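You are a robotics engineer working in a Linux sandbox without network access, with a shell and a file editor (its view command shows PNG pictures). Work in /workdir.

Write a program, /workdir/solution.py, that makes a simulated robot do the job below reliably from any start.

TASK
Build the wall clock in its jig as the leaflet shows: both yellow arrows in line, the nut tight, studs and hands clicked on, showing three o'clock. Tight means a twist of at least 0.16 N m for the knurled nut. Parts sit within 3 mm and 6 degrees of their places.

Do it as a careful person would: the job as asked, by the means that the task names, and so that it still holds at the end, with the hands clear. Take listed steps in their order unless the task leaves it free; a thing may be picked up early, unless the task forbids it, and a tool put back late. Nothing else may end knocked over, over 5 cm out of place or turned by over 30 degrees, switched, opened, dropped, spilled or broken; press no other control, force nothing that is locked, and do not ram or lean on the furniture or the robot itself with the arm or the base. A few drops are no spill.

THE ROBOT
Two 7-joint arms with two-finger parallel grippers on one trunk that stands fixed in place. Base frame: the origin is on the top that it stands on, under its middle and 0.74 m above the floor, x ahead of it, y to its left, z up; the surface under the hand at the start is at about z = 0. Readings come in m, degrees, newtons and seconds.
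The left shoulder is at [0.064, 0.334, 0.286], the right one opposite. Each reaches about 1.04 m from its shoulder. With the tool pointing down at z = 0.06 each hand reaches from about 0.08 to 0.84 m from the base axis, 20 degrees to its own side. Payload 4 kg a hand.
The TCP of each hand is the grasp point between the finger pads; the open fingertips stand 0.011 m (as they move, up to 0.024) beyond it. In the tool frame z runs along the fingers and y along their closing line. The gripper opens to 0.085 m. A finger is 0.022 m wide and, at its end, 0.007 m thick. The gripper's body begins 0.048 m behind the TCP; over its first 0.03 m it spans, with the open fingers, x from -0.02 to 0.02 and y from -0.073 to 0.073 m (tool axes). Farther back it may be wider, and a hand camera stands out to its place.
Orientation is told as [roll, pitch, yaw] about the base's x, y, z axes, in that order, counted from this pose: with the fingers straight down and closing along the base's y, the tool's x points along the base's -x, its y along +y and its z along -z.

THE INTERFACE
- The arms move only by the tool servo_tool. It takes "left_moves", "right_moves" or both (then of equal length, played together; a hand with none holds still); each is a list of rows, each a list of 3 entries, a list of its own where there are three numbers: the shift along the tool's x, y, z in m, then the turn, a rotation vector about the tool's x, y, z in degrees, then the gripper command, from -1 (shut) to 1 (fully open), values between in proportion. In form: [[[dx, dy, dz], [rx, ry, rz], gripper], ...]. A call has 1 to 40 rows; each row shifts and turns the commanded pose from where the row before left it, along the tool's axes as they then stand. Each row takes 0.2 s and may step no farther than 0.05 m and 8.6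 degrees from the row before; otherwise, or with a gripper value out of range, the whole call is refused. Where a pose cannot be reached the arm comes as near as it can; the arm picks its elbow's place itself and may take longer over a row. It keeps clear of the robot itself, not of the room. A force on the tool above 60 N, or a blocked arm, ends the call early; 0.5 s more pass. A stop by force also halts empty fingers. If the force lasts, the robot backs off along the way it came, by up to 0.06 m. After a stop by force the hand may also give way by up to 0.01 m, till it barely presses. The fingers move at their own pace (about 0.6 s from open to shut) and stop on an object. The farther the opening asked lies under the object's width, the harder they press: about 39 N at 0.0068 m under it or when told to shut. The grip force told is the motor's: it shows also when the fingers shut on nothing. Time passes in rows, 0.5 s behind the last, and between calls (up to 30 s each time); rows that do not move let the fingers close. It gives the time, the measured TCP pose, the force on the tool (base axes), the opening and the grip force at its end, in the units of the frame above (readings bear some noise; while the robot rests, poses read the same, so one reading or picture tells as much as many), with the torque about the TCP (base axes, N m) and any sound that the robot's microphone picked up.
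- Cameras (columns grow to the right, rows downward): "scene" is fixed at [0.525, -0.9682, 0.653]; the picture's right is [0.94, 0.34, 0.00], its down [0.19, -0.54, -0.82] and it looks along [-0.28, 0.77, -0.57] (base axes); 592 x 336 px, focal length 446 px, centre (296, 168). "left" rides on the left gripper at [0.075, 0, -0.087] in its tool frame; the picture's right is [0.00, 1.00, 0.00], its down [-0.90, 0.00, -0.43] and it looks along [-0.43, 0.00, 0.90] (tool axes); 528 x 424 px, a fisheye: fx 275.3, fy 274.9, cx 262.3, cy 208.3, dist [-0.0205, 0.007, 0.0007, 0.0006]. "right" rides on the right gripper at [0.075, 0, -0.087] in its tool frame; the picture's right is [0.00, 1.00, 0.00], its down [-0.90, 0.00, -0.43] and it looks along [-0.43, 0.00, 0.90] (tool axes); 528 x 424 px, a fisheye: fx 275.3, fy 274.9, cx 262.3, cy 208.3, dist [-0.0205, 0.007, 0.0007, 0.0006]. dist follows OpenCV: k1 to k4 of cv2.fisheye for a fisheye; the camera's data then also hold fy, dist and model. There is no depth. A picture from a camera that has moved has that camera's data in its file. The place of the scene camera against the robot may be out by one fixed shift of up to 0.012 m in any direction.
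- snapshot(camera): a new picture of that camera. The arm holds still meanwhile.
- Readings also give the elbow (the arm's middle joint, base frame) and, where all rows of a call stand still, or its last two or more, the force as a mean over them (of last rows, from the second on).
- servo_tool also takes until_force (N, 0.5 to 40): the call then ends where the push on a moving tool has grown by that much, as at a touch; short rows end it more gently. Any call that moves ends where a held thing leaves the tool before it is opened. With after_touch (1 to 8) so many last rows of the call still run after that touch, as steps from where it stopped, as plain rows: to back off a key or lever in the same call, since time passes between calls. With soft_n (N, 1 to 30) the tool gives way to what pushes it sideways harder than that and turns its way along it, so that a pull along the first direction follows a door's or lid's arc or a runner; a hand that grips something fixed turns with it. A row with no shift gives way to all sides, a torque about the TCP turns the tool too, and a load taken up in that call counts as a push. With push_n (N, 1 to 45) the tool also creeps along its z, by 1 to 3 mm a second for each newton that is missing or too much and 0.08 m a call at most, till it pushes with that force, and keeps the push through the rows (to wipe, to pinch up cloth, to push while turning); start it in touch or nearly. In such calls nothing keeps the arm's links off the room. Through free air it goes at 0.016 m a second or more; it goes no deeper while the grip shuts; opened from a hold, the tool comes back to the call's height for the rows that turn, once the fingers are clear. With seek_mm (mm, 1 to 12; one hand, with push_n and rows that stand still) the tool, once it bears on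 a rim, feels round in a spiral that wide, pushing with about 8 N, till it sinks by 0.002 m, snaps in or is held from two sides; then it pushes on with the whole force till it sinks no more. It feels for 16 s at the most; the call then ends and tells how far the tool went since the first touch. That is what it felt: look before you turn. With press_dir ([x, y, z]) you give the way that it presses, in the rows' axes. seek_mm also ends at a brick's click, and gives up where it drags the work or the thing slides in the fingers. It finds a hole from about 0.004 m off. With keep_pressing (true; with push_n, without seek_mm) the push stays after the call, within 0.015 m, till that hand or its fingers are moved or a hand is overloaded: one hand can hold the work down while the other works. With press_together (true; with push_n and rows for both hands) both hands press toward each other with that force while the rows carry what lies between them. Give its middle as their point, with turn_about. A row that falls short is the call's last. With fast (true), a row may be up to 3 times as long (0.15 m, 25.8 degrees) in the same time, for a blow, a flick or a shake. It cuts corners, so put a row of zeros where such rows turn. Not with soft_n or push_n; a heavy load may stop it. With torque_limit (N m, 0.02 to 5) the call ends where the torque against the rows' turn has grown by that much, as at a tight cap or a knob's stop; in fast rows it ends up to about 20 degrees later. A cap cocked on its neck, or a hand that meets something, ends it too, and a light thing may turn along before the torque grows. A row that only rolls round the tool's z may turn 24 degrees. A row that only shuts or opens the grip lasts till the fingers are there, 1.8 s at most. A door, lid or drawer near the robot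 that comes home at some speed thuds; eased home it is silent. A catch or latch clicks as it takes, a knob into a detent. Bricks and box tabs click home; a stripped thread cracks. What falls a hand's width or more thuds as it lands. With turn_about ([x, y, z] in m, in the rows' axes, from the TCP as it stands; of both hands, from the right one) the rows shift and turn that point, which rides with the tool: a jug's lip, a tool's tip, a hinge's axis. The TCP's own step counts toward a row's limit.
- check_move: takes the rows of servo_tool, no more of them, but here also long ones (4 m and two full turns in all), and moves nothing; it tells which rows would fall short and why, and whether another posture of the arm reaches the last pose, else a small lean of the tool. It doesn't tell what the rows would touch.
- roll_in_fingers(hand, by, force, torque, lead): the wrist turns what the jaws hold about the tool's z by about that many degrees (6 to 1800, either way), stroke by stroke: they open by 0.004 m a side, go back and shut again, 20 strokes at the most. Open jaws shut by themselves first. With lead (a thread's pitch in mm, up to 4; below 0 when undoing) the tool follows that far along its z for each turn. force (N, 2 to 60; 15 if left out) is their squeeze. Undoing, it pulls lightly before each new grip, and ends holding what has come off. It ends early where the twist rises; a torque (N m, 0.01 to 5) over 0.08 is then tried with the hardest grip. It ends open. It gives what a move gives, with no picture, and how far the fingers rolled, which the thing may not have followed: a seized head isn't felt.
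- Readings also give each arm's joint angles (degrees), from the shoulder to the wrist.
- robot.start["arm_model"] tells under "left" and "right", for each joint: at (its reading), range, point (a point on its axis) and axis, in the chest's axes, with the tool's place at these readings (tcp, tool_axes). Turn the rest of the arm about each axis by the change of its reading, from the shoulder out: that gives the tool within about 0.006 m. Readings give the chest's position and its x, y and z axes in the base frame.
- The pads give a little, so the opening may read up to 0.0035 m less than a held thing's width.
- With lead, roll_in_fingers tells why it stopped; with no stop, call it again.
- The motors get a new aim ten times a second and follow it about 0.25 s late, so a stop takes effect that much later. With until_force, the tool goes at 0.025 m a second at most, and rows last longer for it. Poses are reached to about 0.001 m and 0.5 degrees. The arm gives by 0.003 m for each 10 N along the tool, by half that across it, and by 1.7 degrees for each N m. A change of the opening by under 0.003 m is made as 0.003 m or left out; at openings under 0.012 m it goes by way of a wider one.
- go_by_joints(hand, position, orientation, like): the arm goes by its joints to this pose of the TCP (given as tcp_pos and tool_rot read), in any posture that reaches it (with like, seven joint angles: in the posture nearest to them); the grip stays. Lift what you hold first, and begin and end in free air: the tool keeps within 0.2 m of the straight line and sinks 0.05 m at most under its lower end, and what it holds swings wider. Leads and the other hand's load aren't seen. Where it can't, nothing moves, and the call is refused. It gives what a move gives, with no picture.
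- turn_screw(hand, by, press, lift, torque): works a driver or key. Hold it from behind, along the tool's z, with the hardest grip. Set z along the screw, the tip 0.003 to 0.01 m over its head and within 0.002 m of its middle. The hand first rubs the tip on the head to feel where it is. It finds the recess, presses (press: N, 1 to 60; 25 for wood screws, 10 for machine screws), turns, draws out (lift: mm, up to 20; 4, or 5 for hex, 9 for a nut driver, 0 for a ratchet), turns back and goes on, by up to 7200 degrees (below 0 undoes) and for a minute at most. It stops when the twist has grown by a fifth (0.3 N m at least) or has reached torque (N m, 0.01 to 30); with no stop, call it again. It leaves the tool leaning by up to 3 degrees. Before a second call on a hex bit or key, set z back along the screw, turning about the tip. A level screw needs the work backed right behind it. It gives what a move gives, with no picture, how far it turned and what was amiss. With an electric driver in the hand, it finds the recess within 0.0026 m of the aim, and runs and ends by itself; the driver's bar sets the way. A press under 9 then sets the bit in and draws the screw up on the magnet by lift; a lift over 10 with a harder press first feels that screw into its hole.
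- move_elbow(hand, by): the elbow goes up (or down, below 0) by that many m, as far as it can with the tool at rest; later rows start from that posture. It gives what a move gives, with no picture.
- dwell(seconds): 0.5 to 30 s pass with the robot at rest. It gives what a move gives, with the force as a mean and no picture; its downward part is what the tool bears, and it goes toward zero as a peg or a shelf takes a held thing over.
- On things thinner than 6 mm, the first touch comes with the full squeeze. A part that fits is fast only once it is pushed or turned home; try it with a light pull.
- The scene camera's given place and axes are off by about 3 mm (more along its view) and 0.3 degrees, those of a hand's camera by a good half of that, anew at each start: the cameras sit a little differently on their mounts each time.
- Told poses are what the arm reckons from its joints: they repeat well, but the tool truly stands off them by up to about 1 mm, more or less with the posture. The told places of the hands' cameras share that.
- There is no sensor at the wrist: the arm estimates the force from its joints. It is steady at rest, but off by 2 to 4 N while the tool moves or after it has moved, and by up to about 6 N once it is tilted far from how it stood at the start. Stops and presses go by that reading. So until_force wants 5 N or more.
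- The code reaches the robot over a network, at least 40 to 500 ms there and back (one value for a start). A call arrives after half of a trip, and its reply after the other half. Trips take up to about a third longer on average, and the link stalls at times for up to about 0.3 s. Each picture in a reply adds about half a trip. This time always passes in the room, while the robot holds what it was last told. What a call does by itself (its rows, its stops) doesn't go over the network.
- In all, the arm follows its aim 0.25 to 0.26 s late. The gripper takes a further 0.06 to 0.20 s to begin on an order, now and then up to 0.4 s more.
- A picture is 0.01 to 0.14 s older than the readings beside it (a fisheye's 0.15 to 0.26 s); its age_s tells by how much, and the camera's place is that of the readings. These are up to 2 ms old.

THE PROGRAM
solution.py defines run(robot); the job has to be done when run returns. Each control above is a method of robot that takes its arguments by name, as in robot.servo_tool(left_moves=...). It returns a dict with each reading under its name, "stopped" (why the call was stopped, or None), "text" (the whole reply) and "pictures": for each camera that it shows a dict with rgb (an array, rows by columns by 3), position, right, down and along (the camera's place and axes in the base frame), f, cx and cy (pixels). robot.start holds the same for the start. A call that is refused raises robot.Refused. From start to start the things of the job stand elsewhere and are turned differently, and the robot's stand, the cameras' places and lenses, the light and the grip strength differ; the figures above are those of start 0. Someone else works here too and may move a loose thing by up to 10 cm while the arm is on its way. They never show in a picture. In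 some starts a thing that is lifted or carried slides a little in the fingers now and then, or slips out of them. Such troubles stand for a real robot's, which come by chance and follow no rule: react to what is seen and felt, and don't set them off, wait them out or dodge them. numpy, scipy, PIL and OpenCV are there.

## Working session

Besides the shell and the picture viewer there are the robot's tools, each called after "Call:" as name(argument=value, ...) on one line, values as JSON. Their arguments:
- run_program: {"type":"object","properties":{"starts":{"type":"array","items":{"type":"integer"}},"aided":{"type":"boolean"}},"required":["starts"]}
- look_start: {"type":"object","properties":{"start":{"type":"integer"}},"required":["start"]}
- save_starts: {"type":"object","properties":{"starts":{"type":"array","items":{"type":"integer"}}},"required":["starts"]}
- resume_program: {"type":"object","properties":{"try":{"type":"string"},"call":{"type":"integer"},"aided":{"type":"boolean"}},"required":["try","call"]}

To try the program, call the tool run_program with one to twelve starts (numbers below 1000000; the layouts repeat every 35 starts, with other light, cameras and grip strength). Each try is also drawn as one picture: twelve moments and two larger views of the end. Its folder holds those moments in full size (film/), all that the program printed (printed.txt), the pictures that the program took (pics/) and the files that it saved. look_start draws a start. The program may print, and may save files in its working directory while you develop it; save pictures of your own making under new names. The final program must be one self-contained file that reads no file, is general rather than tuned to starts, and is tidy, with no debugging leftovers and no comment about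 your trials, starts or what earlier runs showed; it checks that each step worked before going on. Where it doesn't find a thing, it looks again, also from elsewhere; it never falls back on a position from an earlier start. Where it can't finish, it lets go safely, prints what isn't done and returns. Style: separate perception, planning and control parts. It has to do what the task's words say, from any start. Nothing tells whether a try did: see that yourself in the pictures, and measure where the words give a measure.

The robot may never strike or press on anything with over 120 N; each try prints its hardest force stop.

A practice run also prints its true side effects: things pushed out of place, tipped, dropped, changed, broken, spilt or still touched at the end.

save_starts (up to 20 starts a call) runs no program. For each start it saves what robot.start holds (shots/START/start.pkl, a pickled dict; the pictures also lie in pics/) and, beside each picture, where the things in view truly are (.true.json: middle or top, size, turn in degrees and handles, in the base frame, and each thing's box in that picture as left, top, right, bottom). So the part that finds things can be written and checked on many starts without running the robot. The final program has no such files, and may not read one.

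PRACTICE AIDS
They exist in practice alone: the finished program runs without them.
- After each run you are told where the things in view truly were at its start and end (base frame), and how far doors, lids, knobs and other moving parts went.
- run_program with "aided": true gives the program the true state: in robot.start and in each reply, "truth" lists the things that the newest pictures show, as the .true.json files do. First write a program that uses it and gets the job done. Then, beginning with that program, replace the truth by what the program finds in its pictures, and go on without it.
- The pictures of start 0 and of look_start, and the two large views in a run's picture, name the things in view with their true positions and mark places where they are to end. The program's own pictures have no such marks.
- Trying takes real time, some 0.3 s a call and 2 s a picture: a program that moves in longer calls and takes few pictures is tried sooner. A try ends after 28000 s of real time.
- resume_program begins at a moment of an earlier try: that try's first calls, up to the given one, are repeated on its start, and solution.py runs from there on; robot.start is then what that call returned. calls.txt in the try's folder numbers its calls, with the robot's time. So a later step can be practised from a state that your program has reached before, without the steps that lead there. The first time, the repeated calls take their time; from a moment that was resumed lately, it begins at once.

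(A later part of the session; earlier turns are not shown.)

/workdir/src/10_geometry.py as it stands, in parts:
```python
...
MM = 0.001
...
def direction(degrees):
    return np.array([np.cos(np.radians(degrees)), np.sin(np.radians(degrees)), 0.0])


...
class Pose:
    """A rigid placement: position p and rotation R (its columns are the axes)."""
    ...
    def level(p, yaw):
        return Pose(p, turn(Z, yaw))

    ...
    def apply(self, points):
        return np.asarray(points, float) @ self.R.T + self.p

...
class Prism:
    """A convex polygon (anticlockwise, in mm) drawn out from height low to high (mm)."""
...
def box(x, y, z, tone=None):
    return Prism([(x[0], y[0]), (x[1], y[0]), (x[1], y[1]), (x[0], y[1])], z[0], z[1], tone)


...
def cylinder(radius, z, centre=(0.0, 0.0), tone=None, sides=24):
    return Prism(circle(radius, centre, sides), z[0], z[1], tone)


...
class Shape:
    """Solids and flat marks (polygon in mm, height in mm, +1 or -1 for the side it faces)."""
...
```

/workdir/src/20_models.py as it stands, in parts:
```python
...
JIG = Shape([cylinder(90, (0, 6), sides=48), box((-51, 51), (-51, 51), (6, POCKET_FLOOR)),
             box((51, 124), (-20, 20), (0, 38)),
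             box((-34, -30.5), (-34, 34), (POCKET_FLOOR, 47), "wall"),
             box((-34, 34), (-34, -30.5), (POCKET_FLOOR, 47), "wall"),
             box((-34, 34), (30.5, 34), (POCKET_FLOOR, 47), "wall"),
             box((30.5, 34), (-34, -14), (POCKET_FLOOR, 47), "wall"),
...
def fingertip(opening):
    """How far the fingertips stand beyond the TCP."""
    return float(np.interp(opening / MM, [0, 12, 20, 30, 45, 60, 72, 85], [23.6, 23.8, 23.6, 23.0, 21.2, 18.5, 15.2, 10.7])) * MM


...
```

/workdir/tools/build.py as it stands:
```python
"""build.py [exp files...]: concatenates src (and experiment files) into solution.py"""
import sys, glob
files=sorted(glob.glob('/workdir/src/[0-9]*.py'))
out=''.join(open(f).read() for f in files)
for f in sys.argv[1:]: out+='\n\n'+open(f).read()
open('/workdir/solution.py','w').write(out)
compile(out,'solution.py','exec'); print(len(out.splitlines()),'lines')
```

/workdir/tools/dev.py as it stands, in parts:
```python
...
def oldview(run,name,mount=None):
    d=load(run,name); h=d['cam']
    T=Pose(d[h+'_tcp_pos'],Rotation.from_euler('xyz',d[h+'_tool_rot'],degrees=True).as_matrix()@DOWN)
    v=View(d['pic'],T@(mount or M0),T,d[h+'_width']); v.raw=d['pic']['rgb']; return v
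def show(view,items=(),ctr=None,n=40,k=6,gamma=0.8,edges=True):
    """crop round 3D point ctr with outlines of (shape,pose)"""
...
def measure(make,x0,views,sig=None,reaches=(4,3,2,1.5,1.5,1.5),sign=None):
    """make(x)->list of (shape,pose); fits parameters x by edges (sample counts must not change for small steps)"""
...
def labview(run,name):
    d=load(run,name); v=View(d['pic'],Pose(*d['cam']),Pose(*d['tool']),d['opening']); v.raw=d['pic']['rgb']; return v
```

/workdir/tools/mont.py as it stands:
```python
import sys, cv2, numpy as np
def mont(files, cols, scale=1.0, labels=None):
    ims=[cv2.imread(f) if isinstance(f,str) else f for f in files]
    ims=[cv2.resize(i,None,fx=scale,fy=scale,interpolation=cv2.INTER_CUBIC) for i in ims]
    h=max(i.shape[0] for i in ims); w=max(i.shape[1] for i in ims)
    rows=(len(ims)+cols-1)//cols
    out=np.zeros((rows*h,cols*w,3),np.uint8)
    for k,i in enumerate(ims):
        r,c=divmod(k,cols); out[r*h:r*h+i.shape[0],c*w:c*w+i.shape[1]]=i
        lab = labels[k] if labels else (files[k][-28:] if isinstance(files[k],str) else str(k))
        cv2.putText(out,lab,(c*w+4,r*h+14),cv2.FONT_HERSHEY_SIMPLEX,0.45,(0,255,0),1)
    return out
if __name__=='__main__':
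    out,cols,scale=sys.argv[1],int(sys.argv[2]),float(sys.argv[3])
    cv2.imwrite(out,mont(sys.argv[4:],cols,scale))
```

Call:
run_program(starts=[0])

```text
start 0: the program crashed; ended at 7 s after 3 calls; force stops 0; side effects: none; picture: runs/008_start0/film.png
truly, at the start (base frame, m): clock movement middle [0.059, -0.157, 0.026], turned -17.0 degrees; rubber washer middle [0.356, -0.302, 0.019], turned -45.0 degrees; poured disc middle [0.214, 0.066, 0.057], turned -20.0 degrees; steel washer middle [0.392, -0.339, 0.019], turned -45.0 degrees; knurled nut middle [0.467, -0.342, 0.012], turned 41.0 degrees; hour hand middle [0.408, -0.296, 0.022], turned -51.0 degrees; minute hand middle [0.471, -0.287, 0.018], turned -135.0 degrees; gold hour stud middle [0.26, -0.408, 0.008], turned -149.0 degrees; white hour stud middle [0.216, -0.215, 0.006], turned -86.0 degrees; white hour stud middle [0.629, -0.381, 0.006], turned 169.0 degrees; gold hour stud middle [0.204, -0.339, 0.008], turned 172.0 degrees; white hour stud middle [0.434, -0.006, 0.006], turned 36.0 degrees; white hour stud middle [0.321, -0.37, 0.006], turned -72.0 degrees; gold hour stud middle [0.687, -0.23, 0.008], turned -142.0 degrees; white hour stud middle [0.691, -0.112, 0.006], turned 11.0 degrees; white hour stud middle [0.574, -0.308, 0.006], turned -75.0 degrees
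truly, at the end (base frame, m): clock movement middle [0.059, -0.157, 0.026], turned -17.0 degrees; rubber washer middle [0.356, -0.302, 0.019], turned -45.0 degrees; poured disc middle [0.214, 0.066, 0.057], turned -20.0 degrees; steel washer middle [0.392, -0.339, 0.019], turned -45.0 degrees; knurled nut middle [0.467, -0.342, 0.012], turned 41.0 degrees; hour hand middle [0.408, -0.296, 0.022], turned -51.0 degrees; minute hand middle [0.471, -0.287, 0.018], turned -135.0 degrees; gold hour stud middle [0.26, -0.408, 0.008], turned -149.0 degrees; white hour stud middle [0.216, -0.215, 0.006], turned -86.0 degrees; white hour stud middle [0.629, -0.381, 0.006], turned 169.0 degrees; gold hour stud middle [0.204, -0.339, 0.008], turned 172.0 degrees; white hour stud middle [0.434, -0.006, 0.006], turned 36.0 degrees; white hour stud middle [0.321, -0.37, 0.006], turned -72.0 degrees; gold hour stud middle [0.687, -0.23, 0.008], turned -142.0 degrees; white hour stud middle [0.691, -0.112, 0.006], turned 11.0 degrees; white hour stud middle [0.574, -0.308, 0.006], turned -75.0 degrees
Traceback (most recent call last):
  File "solution.py", line 929, in run
    b.go(R, tool_at(b.jig.p + Z * 0.14 - direction(yaw) * 0.03, yaw)); views.append(b.look(R, f'jig{yaw}'))
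                                                                                    ~~~~~~^^^^^^^^^^^^^^^^
  File "solution.py", line 902, in look
    v = arm.look(); pic = s.rig.readings['pictures'][arm.hand]
  File "solution.py", line 781, in look
    picture = self.rig.call("snapshot", camera=self.hand)["pictures"][self.hand]
              ~~~~~~~~~~~~~^^^^^^^^^^^^^^^^^^^^^^^^^^^^^^
  File "solution.py", line 740, in call
    reply = getattr(self.robot, control)(**arguments)
  File "solution.py", line 864, in f
    say(f"  #{s.n} {name} {opt} t={rep['time_s']}", *[f"{h[0]} n={len(kw.get(h+'_moves',[]))} p={np.array(rep[h+'_tcp_pos'])*1000} r={rep[h+'_tool_rot']} F={rep[h+'_wrist_force']} M={rep[h+'_moment']} w={rep[h+'_width']} g={rep[h+'_gripper_force']} q={np.round(rep[h+'_joint angles']).astype(int)}" for h in hands], rep['stopped'] or '')
                                   ~~~^^^^^^^^^^
KeyError: 'time_s'
```

```bash
cd /workdir; sed -i "s/t={rep\['time_s'\]}/t={rep.get('time_s')}/" exp/lab.py; python3 tools/build.py exp/lab.py exp/a1.py; cat runs/008_start0/log.txt
```

```text
958 lines
can read True /workdir/runs/008_start0 2
  #1 go_by_joints {} t=2.7 l n=0 p=[366.2 328.5 598.4] r=[-14.8, -14.9, 45.7] F=[2.3, -1.7, -1.5] M=[0.17, 0.14, 0.37] w=0.0852 g=0.0 q=[  2  -8   1  62   0 105 136] 
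go right [ 345.71 -106.79  140.  ] LJL plan 0.04
  #2 go_by_joints {} t=6.3 r n=0 p=[ 345.5 -106.3  140.2] r=[-0.2, 0.1, 45.1] F=[1.0, -2.3, 0.2] M=[0.11, 0.23, 0.03] w=0.0852 g=0.0 q=[  57   21   24  117  -12   44 -160] 
```

Call:
run_program(starts=[0], aided=true)

```text
start 0: the program ran to its end; ended at 62 s after 32 calls; force stops 0; side effects: none; picture: runs/009_start0/film.png
truly, at the start (base frame, m): clock movement middle [0.059, -0.157, 0.026], turned -17.0 degrees; rubber washer middle [0.356, -0.302, 0.019], turned -45.0 degrees; poured disc middle [0.214, 0.066, 0.057], turned -20.0 degrees; steel washer middle [0.392, -0.339, 0.019], turned -45.0 degrees; knurled nut middle [0.467, -0.342, 0.012], turned 41.0 degrees; hour hand middle [0.408, -0.296, 0.022], turned -51.0 degrees; minute hand middle [0.471, -0.287, 0.018], turned -135.0 degrees; gold hour stud middle [0.26, -0.408, 0.008], turned -149.0 degrees; white hour stud middle [0.216, -0.215, 0.006], turned -86.0 degrees; white hour stud middle [0.629, -0.381, 0.006], turned 169.0 degrees; gold hour stud middle [0.204, -0.339, 0.008], turned 172.0 degrees; white hour stud middle [0.434, -0.006, 0.006], turned 36.0 degrees; white hour stud middle [0.321, -0.37, 0.006], turned -72.0 degrees; gold hour stud middle [0.687, -0.23, 0.008], turned -142.0 degrees; white hour stud middle [0.691, -0.112, 0.006], turned 11.0 degrees; white hour stud middle [0.574, -0.308, 0.006], turned -75.0 degrees
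truly, at the end (base frame, m): clock movement middle [0.33, -0.123, 0.066], turned -45.0 degrees; rubber washer middle [0.356, -0.302, 0.019], turned -45.0 degrees; poured disc middle [0.214, 0.066, 0.057], turned -20.0 degrees; steel washer middle [0.392, -0.339, 0.019], turned -45.0 degrees; knurled nut middle [0.467, -0.342, 0.012], turned 41.0 degrees; hour hand middle [0.408, -0.296, 0.022], turned -51.0 degrees; minute hand middle [0.471, -0.287, 0.018], turned -135.0 degrees; gold hour stud middle [0.26, -0.408, 0.008], turned -149.0 degrees; white hour stud middle [0.216, -0.215, 0.006], turned -86.0 degrees; white hour stud middle [0.629, -0.381, 0.006], turned 169.0 degrees; gold hour stud middle [0.204, -0.339, 0.008], turned 172.0 degrees; white hour stud middle [0.434, -0.006, 0.006], turned 36.0 degrees; white hour stud middle [0.321, -0.37, 0.006], turned -72.0 degrees; gold hour stud middle [0.687, -0.23, 0.008], turned -142.0 degrees; white hour stud middle [0.691, -0.112, 0.006], turned 11.0 degrees; white hour stud middle [0.574, -0.308, 0.006], turned -75.0 degrees
```

```bash
cd /workdir; cut -c1-260 runs/009_start0/log.txt; cat > /tmp/a.py <<'E'
exec(open('/workdir/tools/dev.py').read())
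ims=[labview('009_start0',n).raw[...,::-1].copy() for n in ['mov','movheld','movover','movin']]
cv2.imwrite('v/a.png',mont(ims,2,1.0))
E
python3 /tmp/a.py
```

```text
can read True /workdir/runs/009_start0 2
  #1 go_by_joints {} t=2.8 l n=0 p=[366.1 329.  598.9] r=[-14.9, -15.4, 45.6] F=[2.6, -1.7, -0.7] M=[0.2, 0.2, 0.38] w=0.0852 g=0.0 q=[  3  -8   2  62   1 105 136] 
go right [ 345.71 -106.79  140.  ] LJL plan 0.04
  #2 go_by_joints {} t=6.5 r n=0 p=[ 345.5 -106.1  139.5] r=[0.0, 0.1, 45.0] F=[1.4, -2.5, 0.4] M=[0.1, 0.29, 0.1] w=0.0852 g=0.1 q=[  57   22   25  117  -13   44 -160] 
  #3 snapshot {'camera': 'right'} t=None 
go right [ 345.71 -149.21  140.  ] LJL plan 0.05
  #4 go_by_joints {} t=20.7 r n=0 p=[ 345.5 -149.1  140.1] r=[-0.1, -0.1, -45.2] F=[-0.1, -2.8, -0.3] M=[0.12, 0.12, 0.11] w=0.0852 g=0.0 q=[ 30  18  -3 120   2  41 101] 
  #5 snapshot {'camera': 'right'} t=None 
fit jig [ 324.47 -128.75   -0.08] moved [-0.03 -0.75 -0.08] yaw 44.8 tilt 0.1 score 0.68 n 1633
  #6 servo_tool {} t=22.5 r n=1 p=[ 345.5 -149.1  140. ] r=[-0.1, -0.1, -45.2] F=[0.0, -2.8, -0.5] M=[0.13, 0.13, 0.13] w=0.0 g=28.8 q=[ 30  18  -3 120   2  41 101] 
     TEXT right joints allow a turn about the tool's z of: [360.0, -150.0]
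go right [ 324.51 -128.8    93.52] LLL plan 0.01
  #7 servo_tool {} t=24.0 r n=4 p=[ 324.6 -129.1   93.2] r=[-0.1, -0.2, -44.7] F=[1.1, -0.7, 0.8] M=[-0.23, 0.17, -0.1] w=0.0 g=28.4 q=[ 35  24  -3 125   3  32  95] 
     TEXT right joints allow a turn about the tool's z of: [350.0, -150.0]
  #8 servo_tool {} t=24.8 r n=1 p=[ 324.5 -128.5   69.5] r=[0.1, 0.3, -45.2] F=[-0.5, -2.2, 0.9] M=[0.03, -0.08, 0.12] w=0.0 g=28.6 q=[ 34  27  -3 126   3  26  95] 
     TEXT right joints allow a turn about the tool's z of: [350.0, -150.0]
  #9 servo_tool {'until_force': 6.0} t=26.6 r n=7 p=[ 325.  -128.    63.3] r=[0.2, 0.3, -45.2] F=[-1.2, -1.8, 3.3] M=[0.07, -0.05, 0.09] w=0.0 g=28.3 q=[ 34  28  -3 126   3  25  95] stopped in row 5 (right hand): the force on the tool changed by as much as was
     TEXT right joints allow a turn about the tool's z of: [350.0, -150.0] | stopped in row 5 (right hand): the force on the tool changed by as much as was asked; the commanded pose now lies on the row's line, as far along as the tool got
TOUCH floor 39.699999999999996
  #10 servo_tool {} t=27.4 r n=1 p=[ 324.1 -129.    93.3] r=[0.2, 0.3, -45.2] F=[0.1, -2.1, 1.2] M=[0.14, 0.03, -0.11] w=0.0 g=28.7 q=[ 33  24  -4 125   3  31  95] 
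     TEXT right joints allow a turn about the tool's z of: [350.0, -150.0]
go right [ 247.3  -107.83  106.59] LLL plan 0.01
  #11 servo_tool {} t=29.1 r n=5 p=[ 247.2 -107.4  106.7] r=[0.0, -0.2, -44.8] F=[1.2, -2.1, -0.8] M=[0.24, 0.16, 0.07] w=0.0 g=28.7 q=[ 46  18  -5 131   4  31  81] 
     TEXT right joints allow a turn about the tool's z of: [350.0, -180.0]
  #12 servo_tool {} t=30.0 r n=1 p=[ 247.  -107.7   82.4] r=[-0.2, -0.1, -44.8] F=[-0.2, -3.2, -0.2] M=[0.16, -0.11, -0.03] w=0.0 g=28.6 q=[ 46  22  -5 133   5  26  81] 
     TEXT right joints allow a turn about the tool's z of: [340.0, -170.0]
  #13 servo_tool {'until_force': 6.0} t=31.9 r n=7 p=[ 247.3 -107.5   75.2] r=[-0.1, -0.1, -44.8] F=[0.2, -3.1, 1.3] M=[-0.04, 0.03, -0.05] w=0.0 g=28.6 q=[ 46  23  -5 133   5  24  80] stopped in row 6 (right hand): the force on the tool changed by as much as 
     TEXT right joints allow a turn about the tool's z of: [340.0, -170.0] | stopped in row 6 (right hand): the force on the tool changed by as much as was asked; the commanded pose now lies on the row's line, as far along as the tool got
TOUCH peg 51.6
  #14 servo_tool {} t=32.7 r n=1 p=[ 247.7 -107.9  105.3] r=[0.1, -0.1, -45.2] F=[0.7, -1.1, 0.2] M=[-0.02, 0.1, -0.15] w=0.0 g=28.7 q=[ 44  18  -6 131   4  30  81] 
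     TEXT right joints allow a turn about the tool's z of: [350.0, -180.0]
  #15 servo_tool {} t=34.2 r n=1 p=[ 247.7 -108.   104.9] r=[0.0, -0.1, -45.3] F=[0.8, -1.2, -0.3] M=[0.01, 0.14, -0.17] w=0.0852 g=0.0 q=[ 44  18  -6 131   4  31  81] 
     TEXT right joints allow a turn about the tool's z of: [350.0, -180.0]
  #16 go_by_joints {} t=38.8 r n=0 p=[ 366.  -328.3  598.5] r=[20.9, 3.4, -98.5] F=[1.9, -1.8, 1.9] M=[-0.14, 0.72, -0.07] w=0.0852 g=0.0 q=[  1  -8   1  62   0 105  81] 
go left [  56.44 -165.37  110.  ] LJJL plan 0.06
  #17 go_by_joints {} t=41.7 l n=0 p=[402.7   6.6 391.7] r=[-9.0, -6.4, 15.2] F=[-0.6, 2.1, 1.7] M=[-0.48, -0.25, 0.08] w=0.0852 g=0.0 q=[ 44  13   0  76   1  79 122] 
  #18 go_by_joints {} t=44.6 l n=0 p=[  56.  -165.1  109.5] r=[0.0, -0.1, -16.8] F=[0.3, 0.2, 1.2] M=[-0.11, -0.22, -0.01] w=0.0852 g=0.1 q=[ 88  37  -3  93   3  50 104] 
  #19 snapshot {'camera': 'left'} t=None 
fit mov [  54.28 -166.83   -1.  ] moved [-2.16 -1.46 -1.  ] yaw 72.4 tilt 0.0 score 0.40 n 279
  #20 servo_tool {} t=46.0 l n=1 p=[  56.4 -165.2  109.7] r=[0.0, -0.1, -17.2] F=[-0.1, -0.6, 0.6] M=[0.02, -0.2, 0.09] w=0.0753 g=0.0 q=[ 88  37  -3  93   3  50 105] 
     TEXT left joints allow a turn about the tool's z of: [120.0, -150.0]
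  #21 servo_tool {} t=47.0 l n=2 p=[  53.7 -166.6   56.9] r=[0.0, -0.1, -17.2] F=[-0.1, 0.3, 3.3] M=[-0.07, -0.2, 0.14] w=0.0753 g=0.2 q=[ 88  42  -4  95   4  43 104] 
     TEXT left joints allow a turn about the tool's z of: [120.0, -120.0]
  #22 servo_tool {'until_force': 8} t=49.9 l n=11 p=[  55.2 -167.2   27.2] r=[0.1, -0.1, -17.7] F=[0.3, 1.7, 1.8] M=[-0.46, -0.26, 0.15] w=0.0753 g=0.0 q=[ 88  46  -3  96   4  39 104] 
     TEXT left joints allow a turn about the tool's z of: [120.0, -110.0]
  #23 servo_tool {} t=51.2 l n=1 p=[  54.8 -167.3   27.2] r=[-0.1, 0.2, -17.8] F=[-1.1, 1.9, 2.0] M=[-0.44, -0.36, 0.15] w=0.0561 g=38.7 q=[ 88  46  -4  96   4  39 104] 
     TEXT left joints allow a turn about the tool's z of: [120.0, -110.0]
  #24 servo_tool {} t=52.6 l n=3 p=[  55.3 -167.   127.1] r=[-0.1, 0.2, -17.8] F=[-1.6, 1.5, -1.0] M=[-0.33, -0.4, 0.24] w=0.0561 g=38.7 q=[ 88  36  -4  91   2  53 105] 
     TEXT left joints allow a turn about the tool's z of: [120.0, -160.0]
  #25 snapshot {'camera': 'left'} t=None 
fit movheld [  53.76 -166.68   99.32] moved [-1.02 -0.15  0.41] yaw 72.0 tilt 0.5 score 0.37 n 223
go left [ 325.47 -129.77  117.71] LLL plan 0.02
  #26 servo_tool {} t=55.6 l n=10 p=[ 325.3 -130.4  117.9] r=[0.4, 0.1, -44.9] F=[-0.7, 1.0, -0.9] M=[-0.34, -0.23, 0.16] w=0.0561 g=38.3 q=[ 54  41 -10  84   9  56 158] 
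     TEXT left joints allow a turn about the tool's z of: [50.0, -360.0]
  #27 snapshot {'camera': 'left'} t=None 
fit jig by left [ 322.27 -128.3    -0.11] moved [-2.2   0.45 -0.03] yaw 44.7 tilt 0.1 score 0.35 n 547
  #28 servo_tool {} t=56.9 l n=2 p=[ 323.  -129.9   79.4] r=[0.4, -0.3, -45.1] F=[0.3, 0.6, 0.7] M=[-0.32, -0.17, 0.22] w=0.0561 g=38.6 q=[ 54  44 -10  87  10  50 157] 
     TEXT left joints allow a turn about the tool's z of: [50.0, -360.0]
  #29 servo_tool {'until_force': 6.0} t=59.5 l n=8 p=[ 323.8 -129.1   67.3] r=[-0.1, 0.0, -45.1] F=[-0.4, 1.7, 2.6] M=[-0.5, -0.32, 0.28] w=0.0561 g=39.1 q=[ 54  45 -11  87  10  49 157] stopped in row 8 (left hand): the force on the tool changed by as much as 
     TEXT left joints allow a turn about the tool's z of: [50.0, -360.0] | stopped in row 8 (left hand): the force on the tool changed by as much as was asked; the commanded pose now lies on the row's line, as far along as the tool got
seat gap [ 0.53  0.23 -0.38]
  #30 servo_tool {} t=60.5 l n=1 p=[ 323.8 -129.1   67.2] r=[-0.1, 0.0, -45.1] F=[-0.1, 1.5, 2.0] M=[-0.51, -0.36, 0.27] w=0.0699 g=0.0 q=[ 54  45 -11  87  10  49 157] 
     TEXT left joints allow a turn about the tool's z of: [50.0, -360.0]
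  #31 servo_tool {} t=61.6 l n=2 p=[ 323.  -129.4  137.2] r=[-0.1, 0.0, -45.1] F=[-0.2, 1.3, -0.3] M=[-0.32, -0.18, 0.18] w=0.0699 g=0.0 q=[ 52  40 -13  83  10  58 158] 
     TEXT left joints allow a turn about the tool's z of: [50.0, -360.0]
  #32 snapshot {'camera': 'left'} t=None 
fit movin [ 319.91 -127.62   39.68] moved [-2.36  0.68 -0.21] yaw 42.7 tilt 0.1 score 0.45 n 278
```

View /workdir/v/a.png

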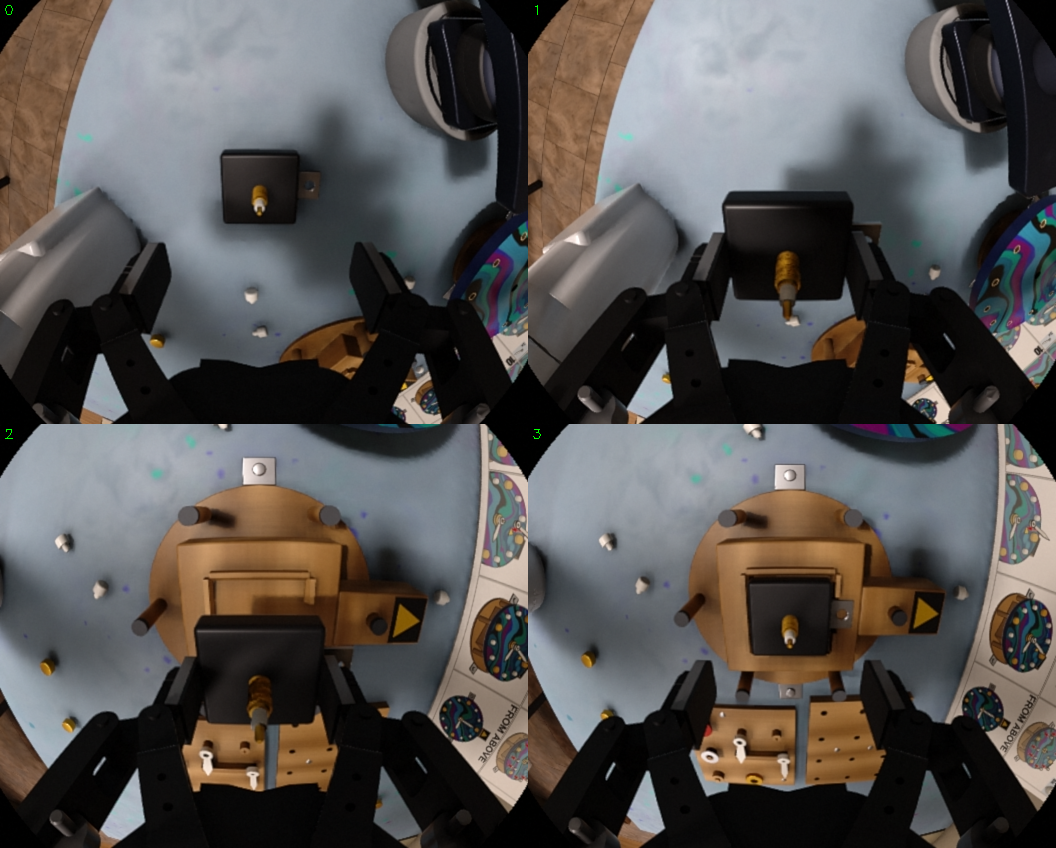

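```bash
cd /workdir; cat > /tmp/a.py <<'E'
exec(open('/workdir/tools/dev.py').read())
def pads(opening,t=7.0,hw=11,dz=0,dy=0):
    g,tip=opening/2/MM+dy,fingertip(opening)/MM+dz
    return Shape([box((-hw,hw),(g,g+t),(tip-37.5,tip)),box((-hw,hw),(-g-t,-g),(tip-37.5,tip))],spacing=1,creases=True)
ims=[]
for n in ['fing85','fing60','fing30','fing12']:
    v=oldview('006_start0',n); v.screens=[]
    c=v.tool.apply([0,v.opening/2+0.003,fingertip(v.opening)-0.016])
    ims.append(show(v,[],c,n=55,k=4,gamma=0.5)); ims.append(show(v,[(pads(v.opening),v.tool)],c,n=55,k=4,gamma=0.5))
cv2.imwrite('v/a.png',mont(ims,4))
E
python3 /tmp/a.py
```

```text
(no output)
```

View /workdir/v/a.png

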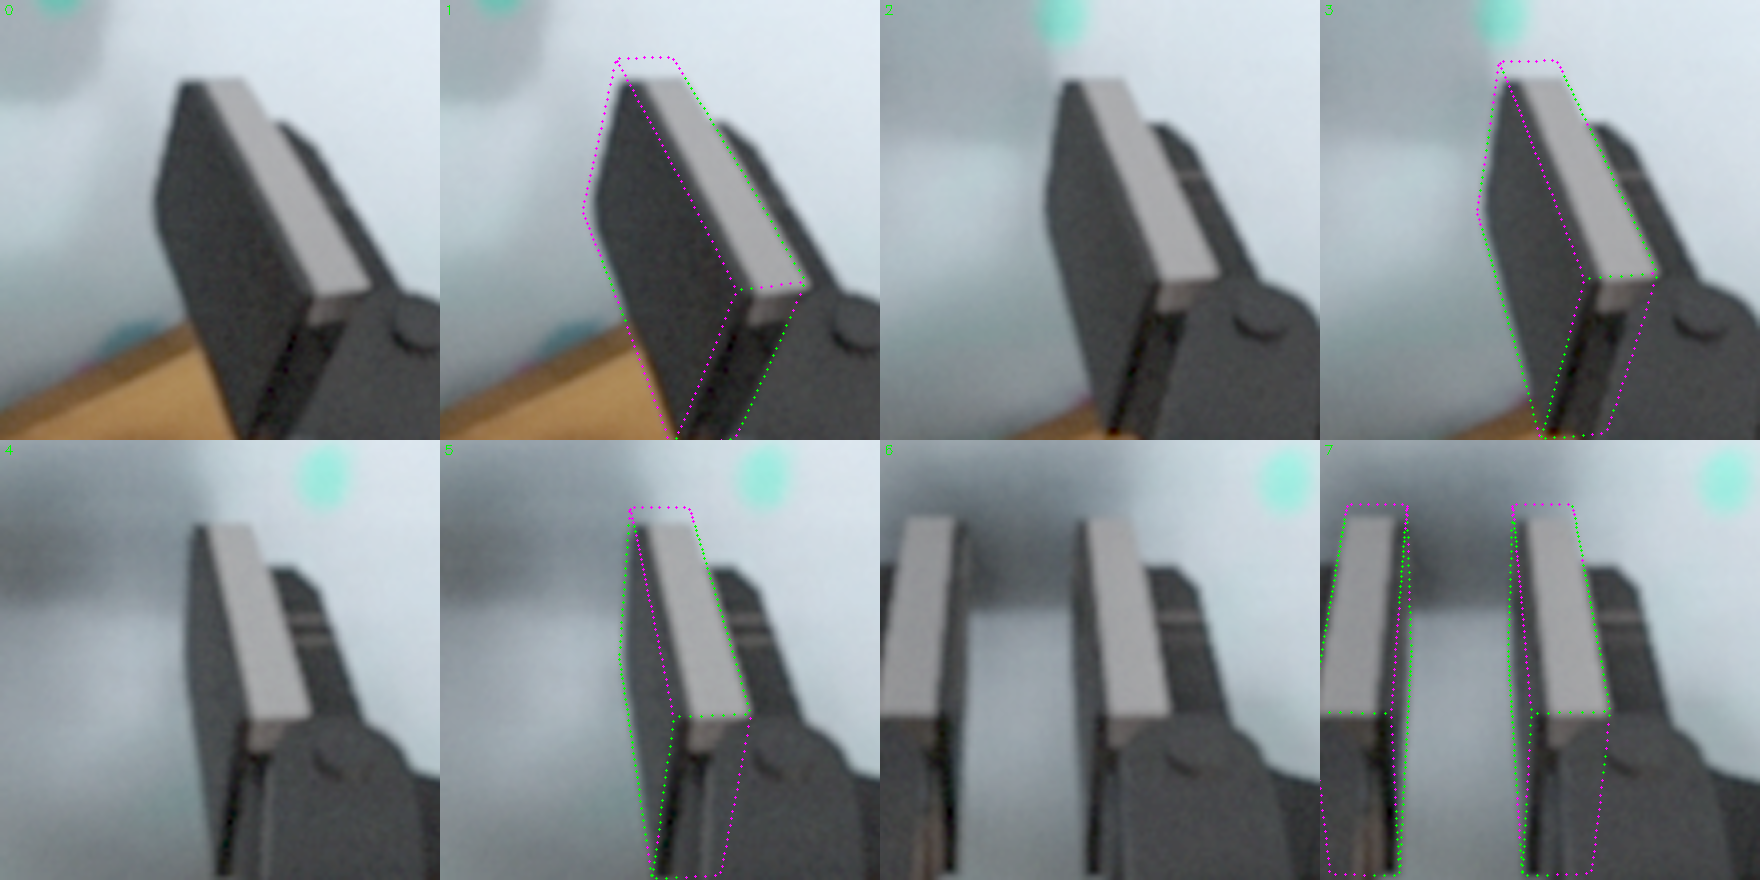

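```bash
cd /workdir; cat > /tmp/a.py <<'E'
exec(open('/workdir/tools/dev.py').read())
J=Pose.level([0.32447,-0.12875,0],44.8)
ims=[]
for v in [labview('009_start0','jig225'),labview('009_start0','jig135')]:
    ims.append(show(v,[(JIG,J)],J.p+Z*0.02,n=150,k=3,gamma=0.7))
cv2.imwrite('v/a.png',mont(ims,2))
E
python3 /tmp/a.py
```

```text
(no output)
```

View /workdir/v/a.png

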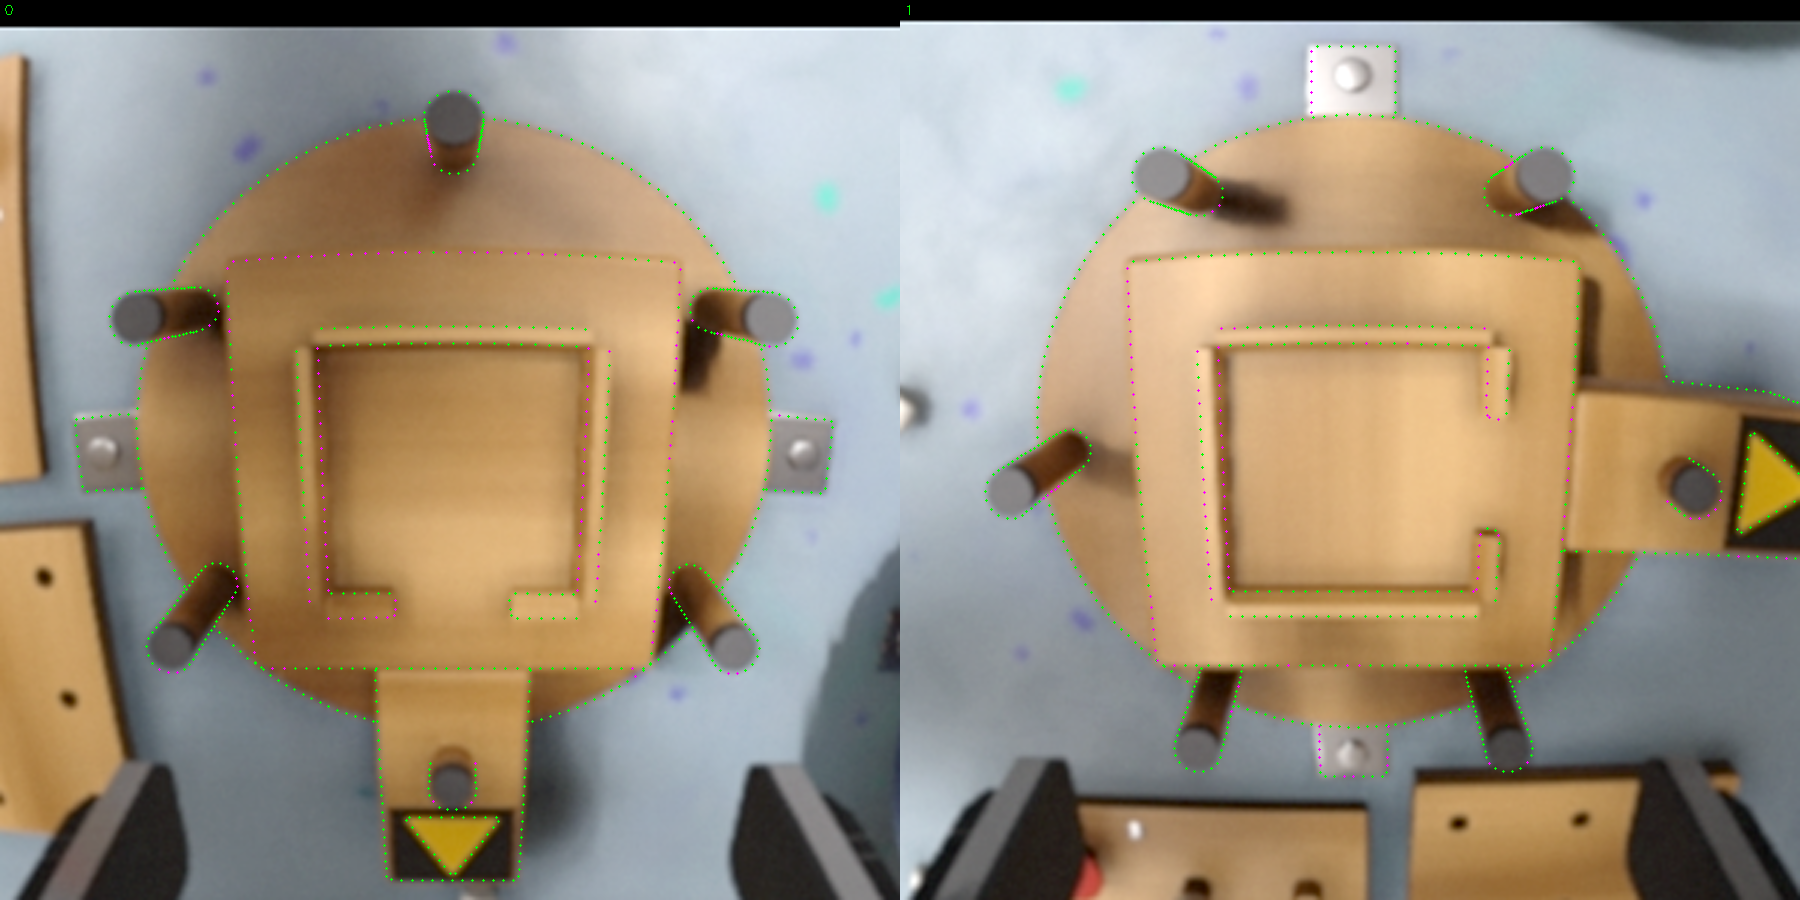

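```bash
cd /workdir; cat > /tmp/a.py <<'E'
exec(open('/workdir/tools/dev.py').read())
views=[labview('009_start0','jig225'),labview('009_start0','jig135')]+[oldview('005_start0',n) for n in ['jig45','jig135','jig225','jig300','jigfar']]
names='x y yaw baseR baseZ blk wi wo wz gap pegR pegr pegZ ax aw az t0 t1 tw p0 p1 pw tabw tabl z'.split()
x0=[324.47,-128.75,44.8,90,6,51.6,30.3,34.4,47,13.4,80,5.9,52,124.2,20.1,38.2,99.4,121.8,14,96.2,123.6,18,11.1,111.2,0]
def make(x):
    d=dict(zip(names,x)); g=type('o',(),d)
    S=Shape([cylinder(g.baseR,(0,g.baseZ),sides=48), box((-g.blk,g.blk),(-g.blk,g.blk),(6,40)), box((51,g.ax),(-g.aw,g.aw),(0,g.az)),
      box((-g.wo,-g.wi),(-g.wi,g.wi),(40,g.wz)),box((-g.wi,g.wi),(-g.wo,-g.wi),(40,g.wz)),box((-g.wi,g.wi),(g.wi,g.wo),(40,g.wz)),
      box((g.wi,g.wo),(-g.wi,-g.gap),(40,g.wz)),box((g.wi,g.wo),(g.gap,g.wi),(40,g.wz)),
      box((-g.tabw,g.tabw),(89,g.tabl),(0,3)),box((-g.tabw,g.tabw),(-g.tabl,-89),(0,3)),
      *[cylinder(g.pegr,(6,g.pegZ),g.pegR*direction(a)[:2],sides=16) for a in range(0,360,60)]],
      marks=[([(g.t0,-g.tw),(g.t1,0),(g.t0,g.tw)],g.az+0.6,1),([(g.p0,-g.pw),(g.p1,-g.pw),(g.p1,g.pw),(g.p0,g.pw)],g.az+0.4,1)],spacing=2.1)
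    return [(S,Pose.level([g.x*MM,g.y*MM,g.z*MM],g.yaw))]
x=measure(make,x0,views,sig=[2]*24+[0.5],reaches=(2,2,1.5,1.5,1.5))
print({n:round(float(a),2) for n,a in zip(names,x)})
views=[oldview('005_start0',n) for n in ['mov140','mov185','mov215']]
names='x y yaw w h hx hw hz r1 z1 r2 z2 z3'.split()
x0=[56.4,-165.4,73,28.1,16.1,45.5,8.3,3.1,4.5,38.2,3,46.1,51]
def make(x):
    g=type('o',(),dict(zip(names,x)))
    return [(Shape([box((-g.w,g.w),(-g.w,g.w),(0,g.h)),box((28,g.hx),(-g.hw,g.hw),(g.hz-1.6,g.hz)),cylinder(g.r1,(16,g.z1),sides=16),cylinder(g.r2,(38,g.z2),sides=12),cylinder(1.4,(46,g.z3),sides=8)],spacing=1.03),Pose.level([g.x*MM,g.y*MM,0],g.yaw))]
x=measure(make,x0,views); print({n:round(float(a),2) for n,a in zip(names,x)})
it=make(x); ims=[show(v,it,it[0][1].p+Z*0.02,n=60,k=5,gamma=0.6) for v in views]
for n,p in [('movheld',Pose.level([.05376,-.16668,.09932],72)),('movin',Pose.level([.3222,-.1283,.04],44.7))]:
    v=labview('009_start0',n); ims.append(show(v,[],p.p+Z*0.02,n=100,k=3,gamma=0.6))
cv2.imwrite('v/a.png',mont(ims,3))
E
python3 /tmp/a.py
```

```text
{'x': 324.25, 'y': -128.79, 'yaw': 44.75, 'baseR': 90.36, 'baseZ': 4.98, 'blk': 51.6, 'wi': 31.02, 'wo': 34.14, 'wz': 47.57, 'gap': 13.76, 'pegR': 80.54, 'pegr': 5.68, 'pegZ': 52.17, 'ax': 124.25, 'aw': 19.88, 'az': 38.67, 't0': 99.33, 't1': 121.77, 'tw': 14.19, 'p0': 96.0, 'p1': 123.98, 'pw': 18.06, 'tabw': 11.04, 'tabl': 111.63, 'z': -0.52}
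{'x': 57.93, 'y': -165.3, 'yaw': 72.35, 'w': 27.17, 'h': 18.89, 'hx': 45.18, 'hw': 9.98, 'hz': 8.71, 'r1': 4.7, 'z1': 39.43, 'r2': 3.25, 'z2': 47.8, 'z3': 53.4}
```

View /workdir/v/a.png

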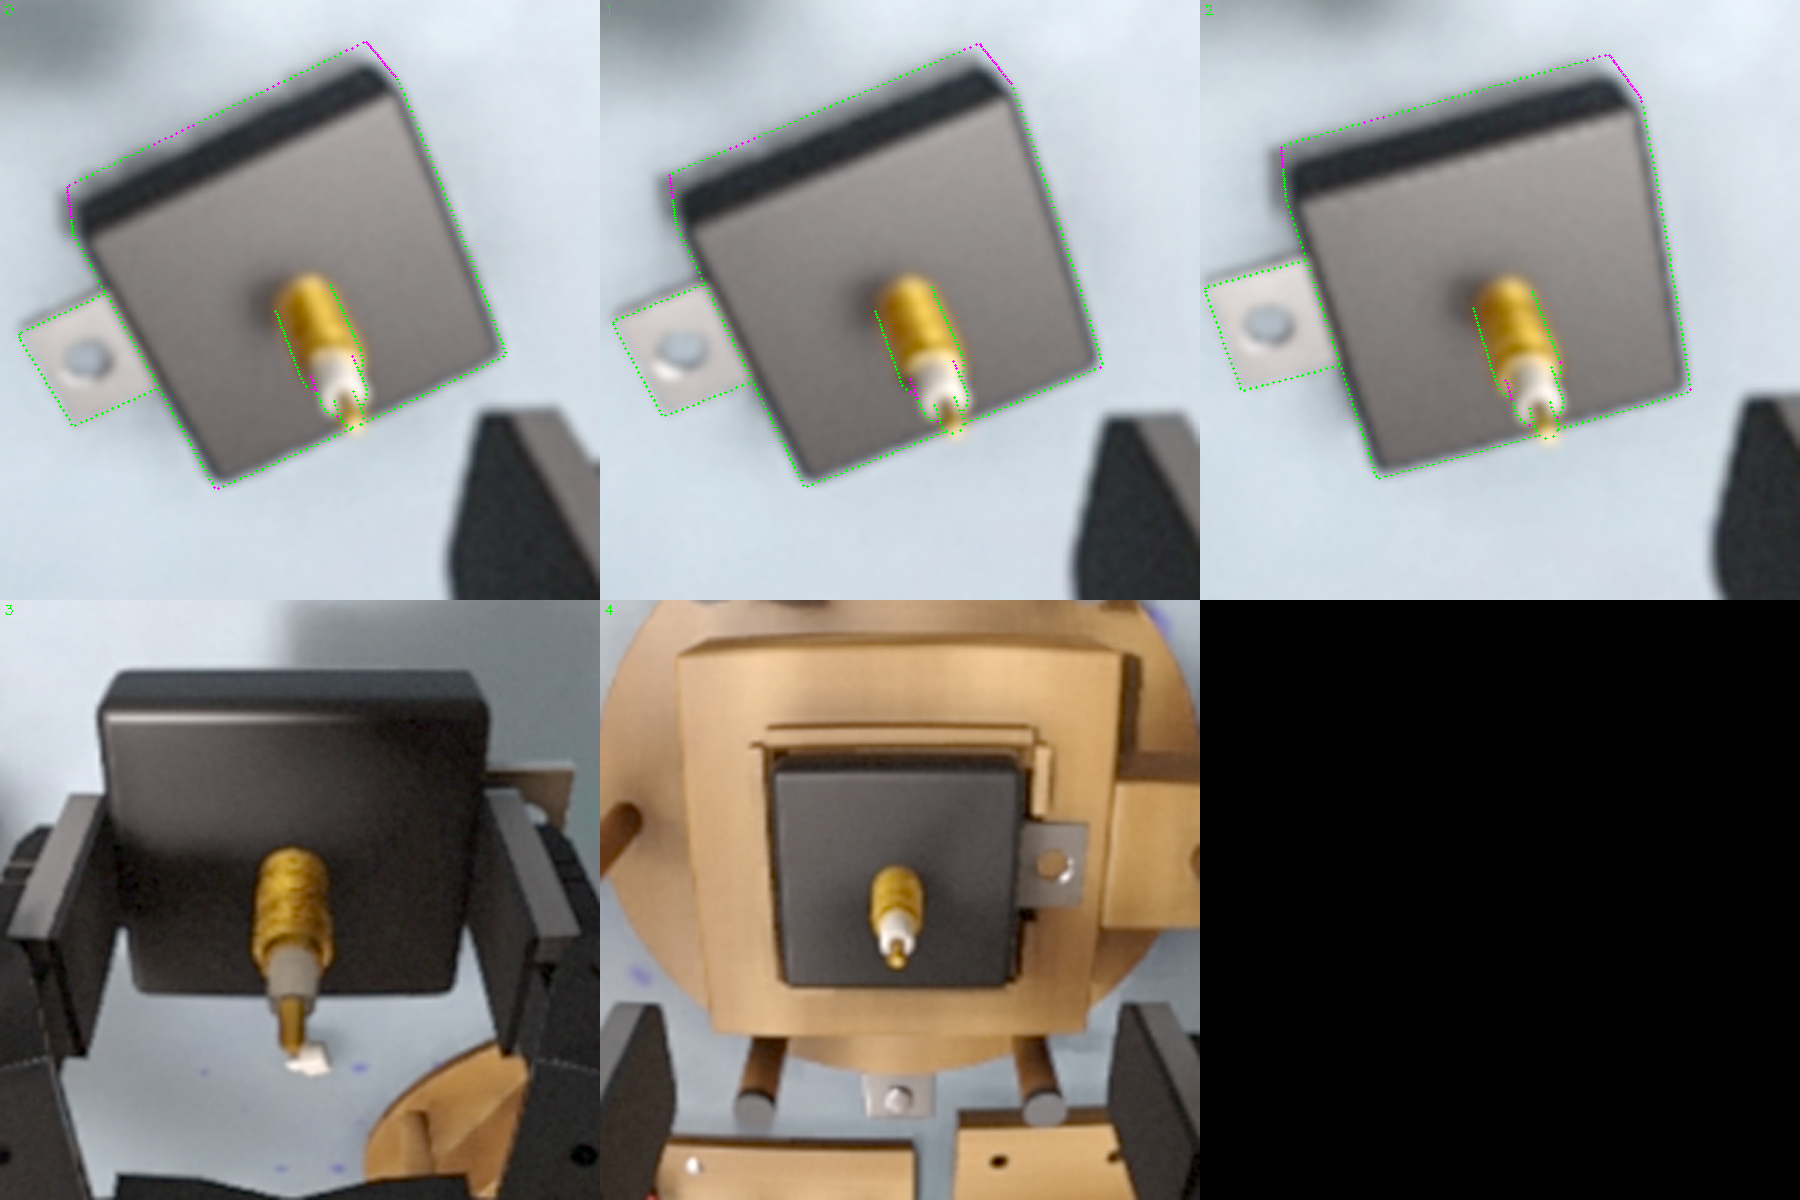

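```bash
cd /workdir; cat > /tmp/a.py <<'E'
exec(open('/workdir/tools/dev.py').read())
views=[oldview('005_start0',n) for n in ['mov140','mov185','mov215']]
names='x y yaw hx hw hz r1 z1 r2 z2 z3 w'.split()
x0=[59,-165.4,73,45.5,9,7.1,4.5,38.2,3,46.1,51,28]
def rounded(h,c): return [(h,-h+c),(h,h-c),(h-c,h),(-h+c,h),(-h,h-c),(-h,-h+c),(-h+c,-h),(h-c,-h)]
def make(x):
    g=type('o',(),dict(zip(names,x)))
    return [(Shape([Prism(rounded(g.w,1.5),1.5,14.5,'b'),box((28,g.hx),(-g.hw,g.hw),(g.hz-1.2,g.hz)),cylinder(g.r1,(14.5,g.z1),sides=16),cylinder(g.r2,(38,g.z2),sides=12),cylinder(1.4,(46,g.z3),sides=8)],spacing=1.03),Pose.level([g.x*MM,g.y*MM,0],g.yaw))]
x=measure(make,x0,views,reaches=(5,4,3,2,1.5,1.5,1.5)); print({n:round(float(a),2) for n,a in zip(names,x)})
it=make(x); ims=[show(v,it,it[0][1].p+Z*0.02,n=60,k=5,gamma=0.6) for v in views]
cv2.imwrite('v/a.png',mont(ims,3))
E
python3 /tmp/a.py
```

```text
{'x': 57.31, 'y': -165.13, 'yaw': 72.47, 'hx': 45.5, 'hw': 10.17, 'hz': 7.33, 'r1': 4.69, 'z1': 38.83, 'r2': 3.2, 'z2': 47.2, 'z3': 52.63, 'w': 27.95}
```

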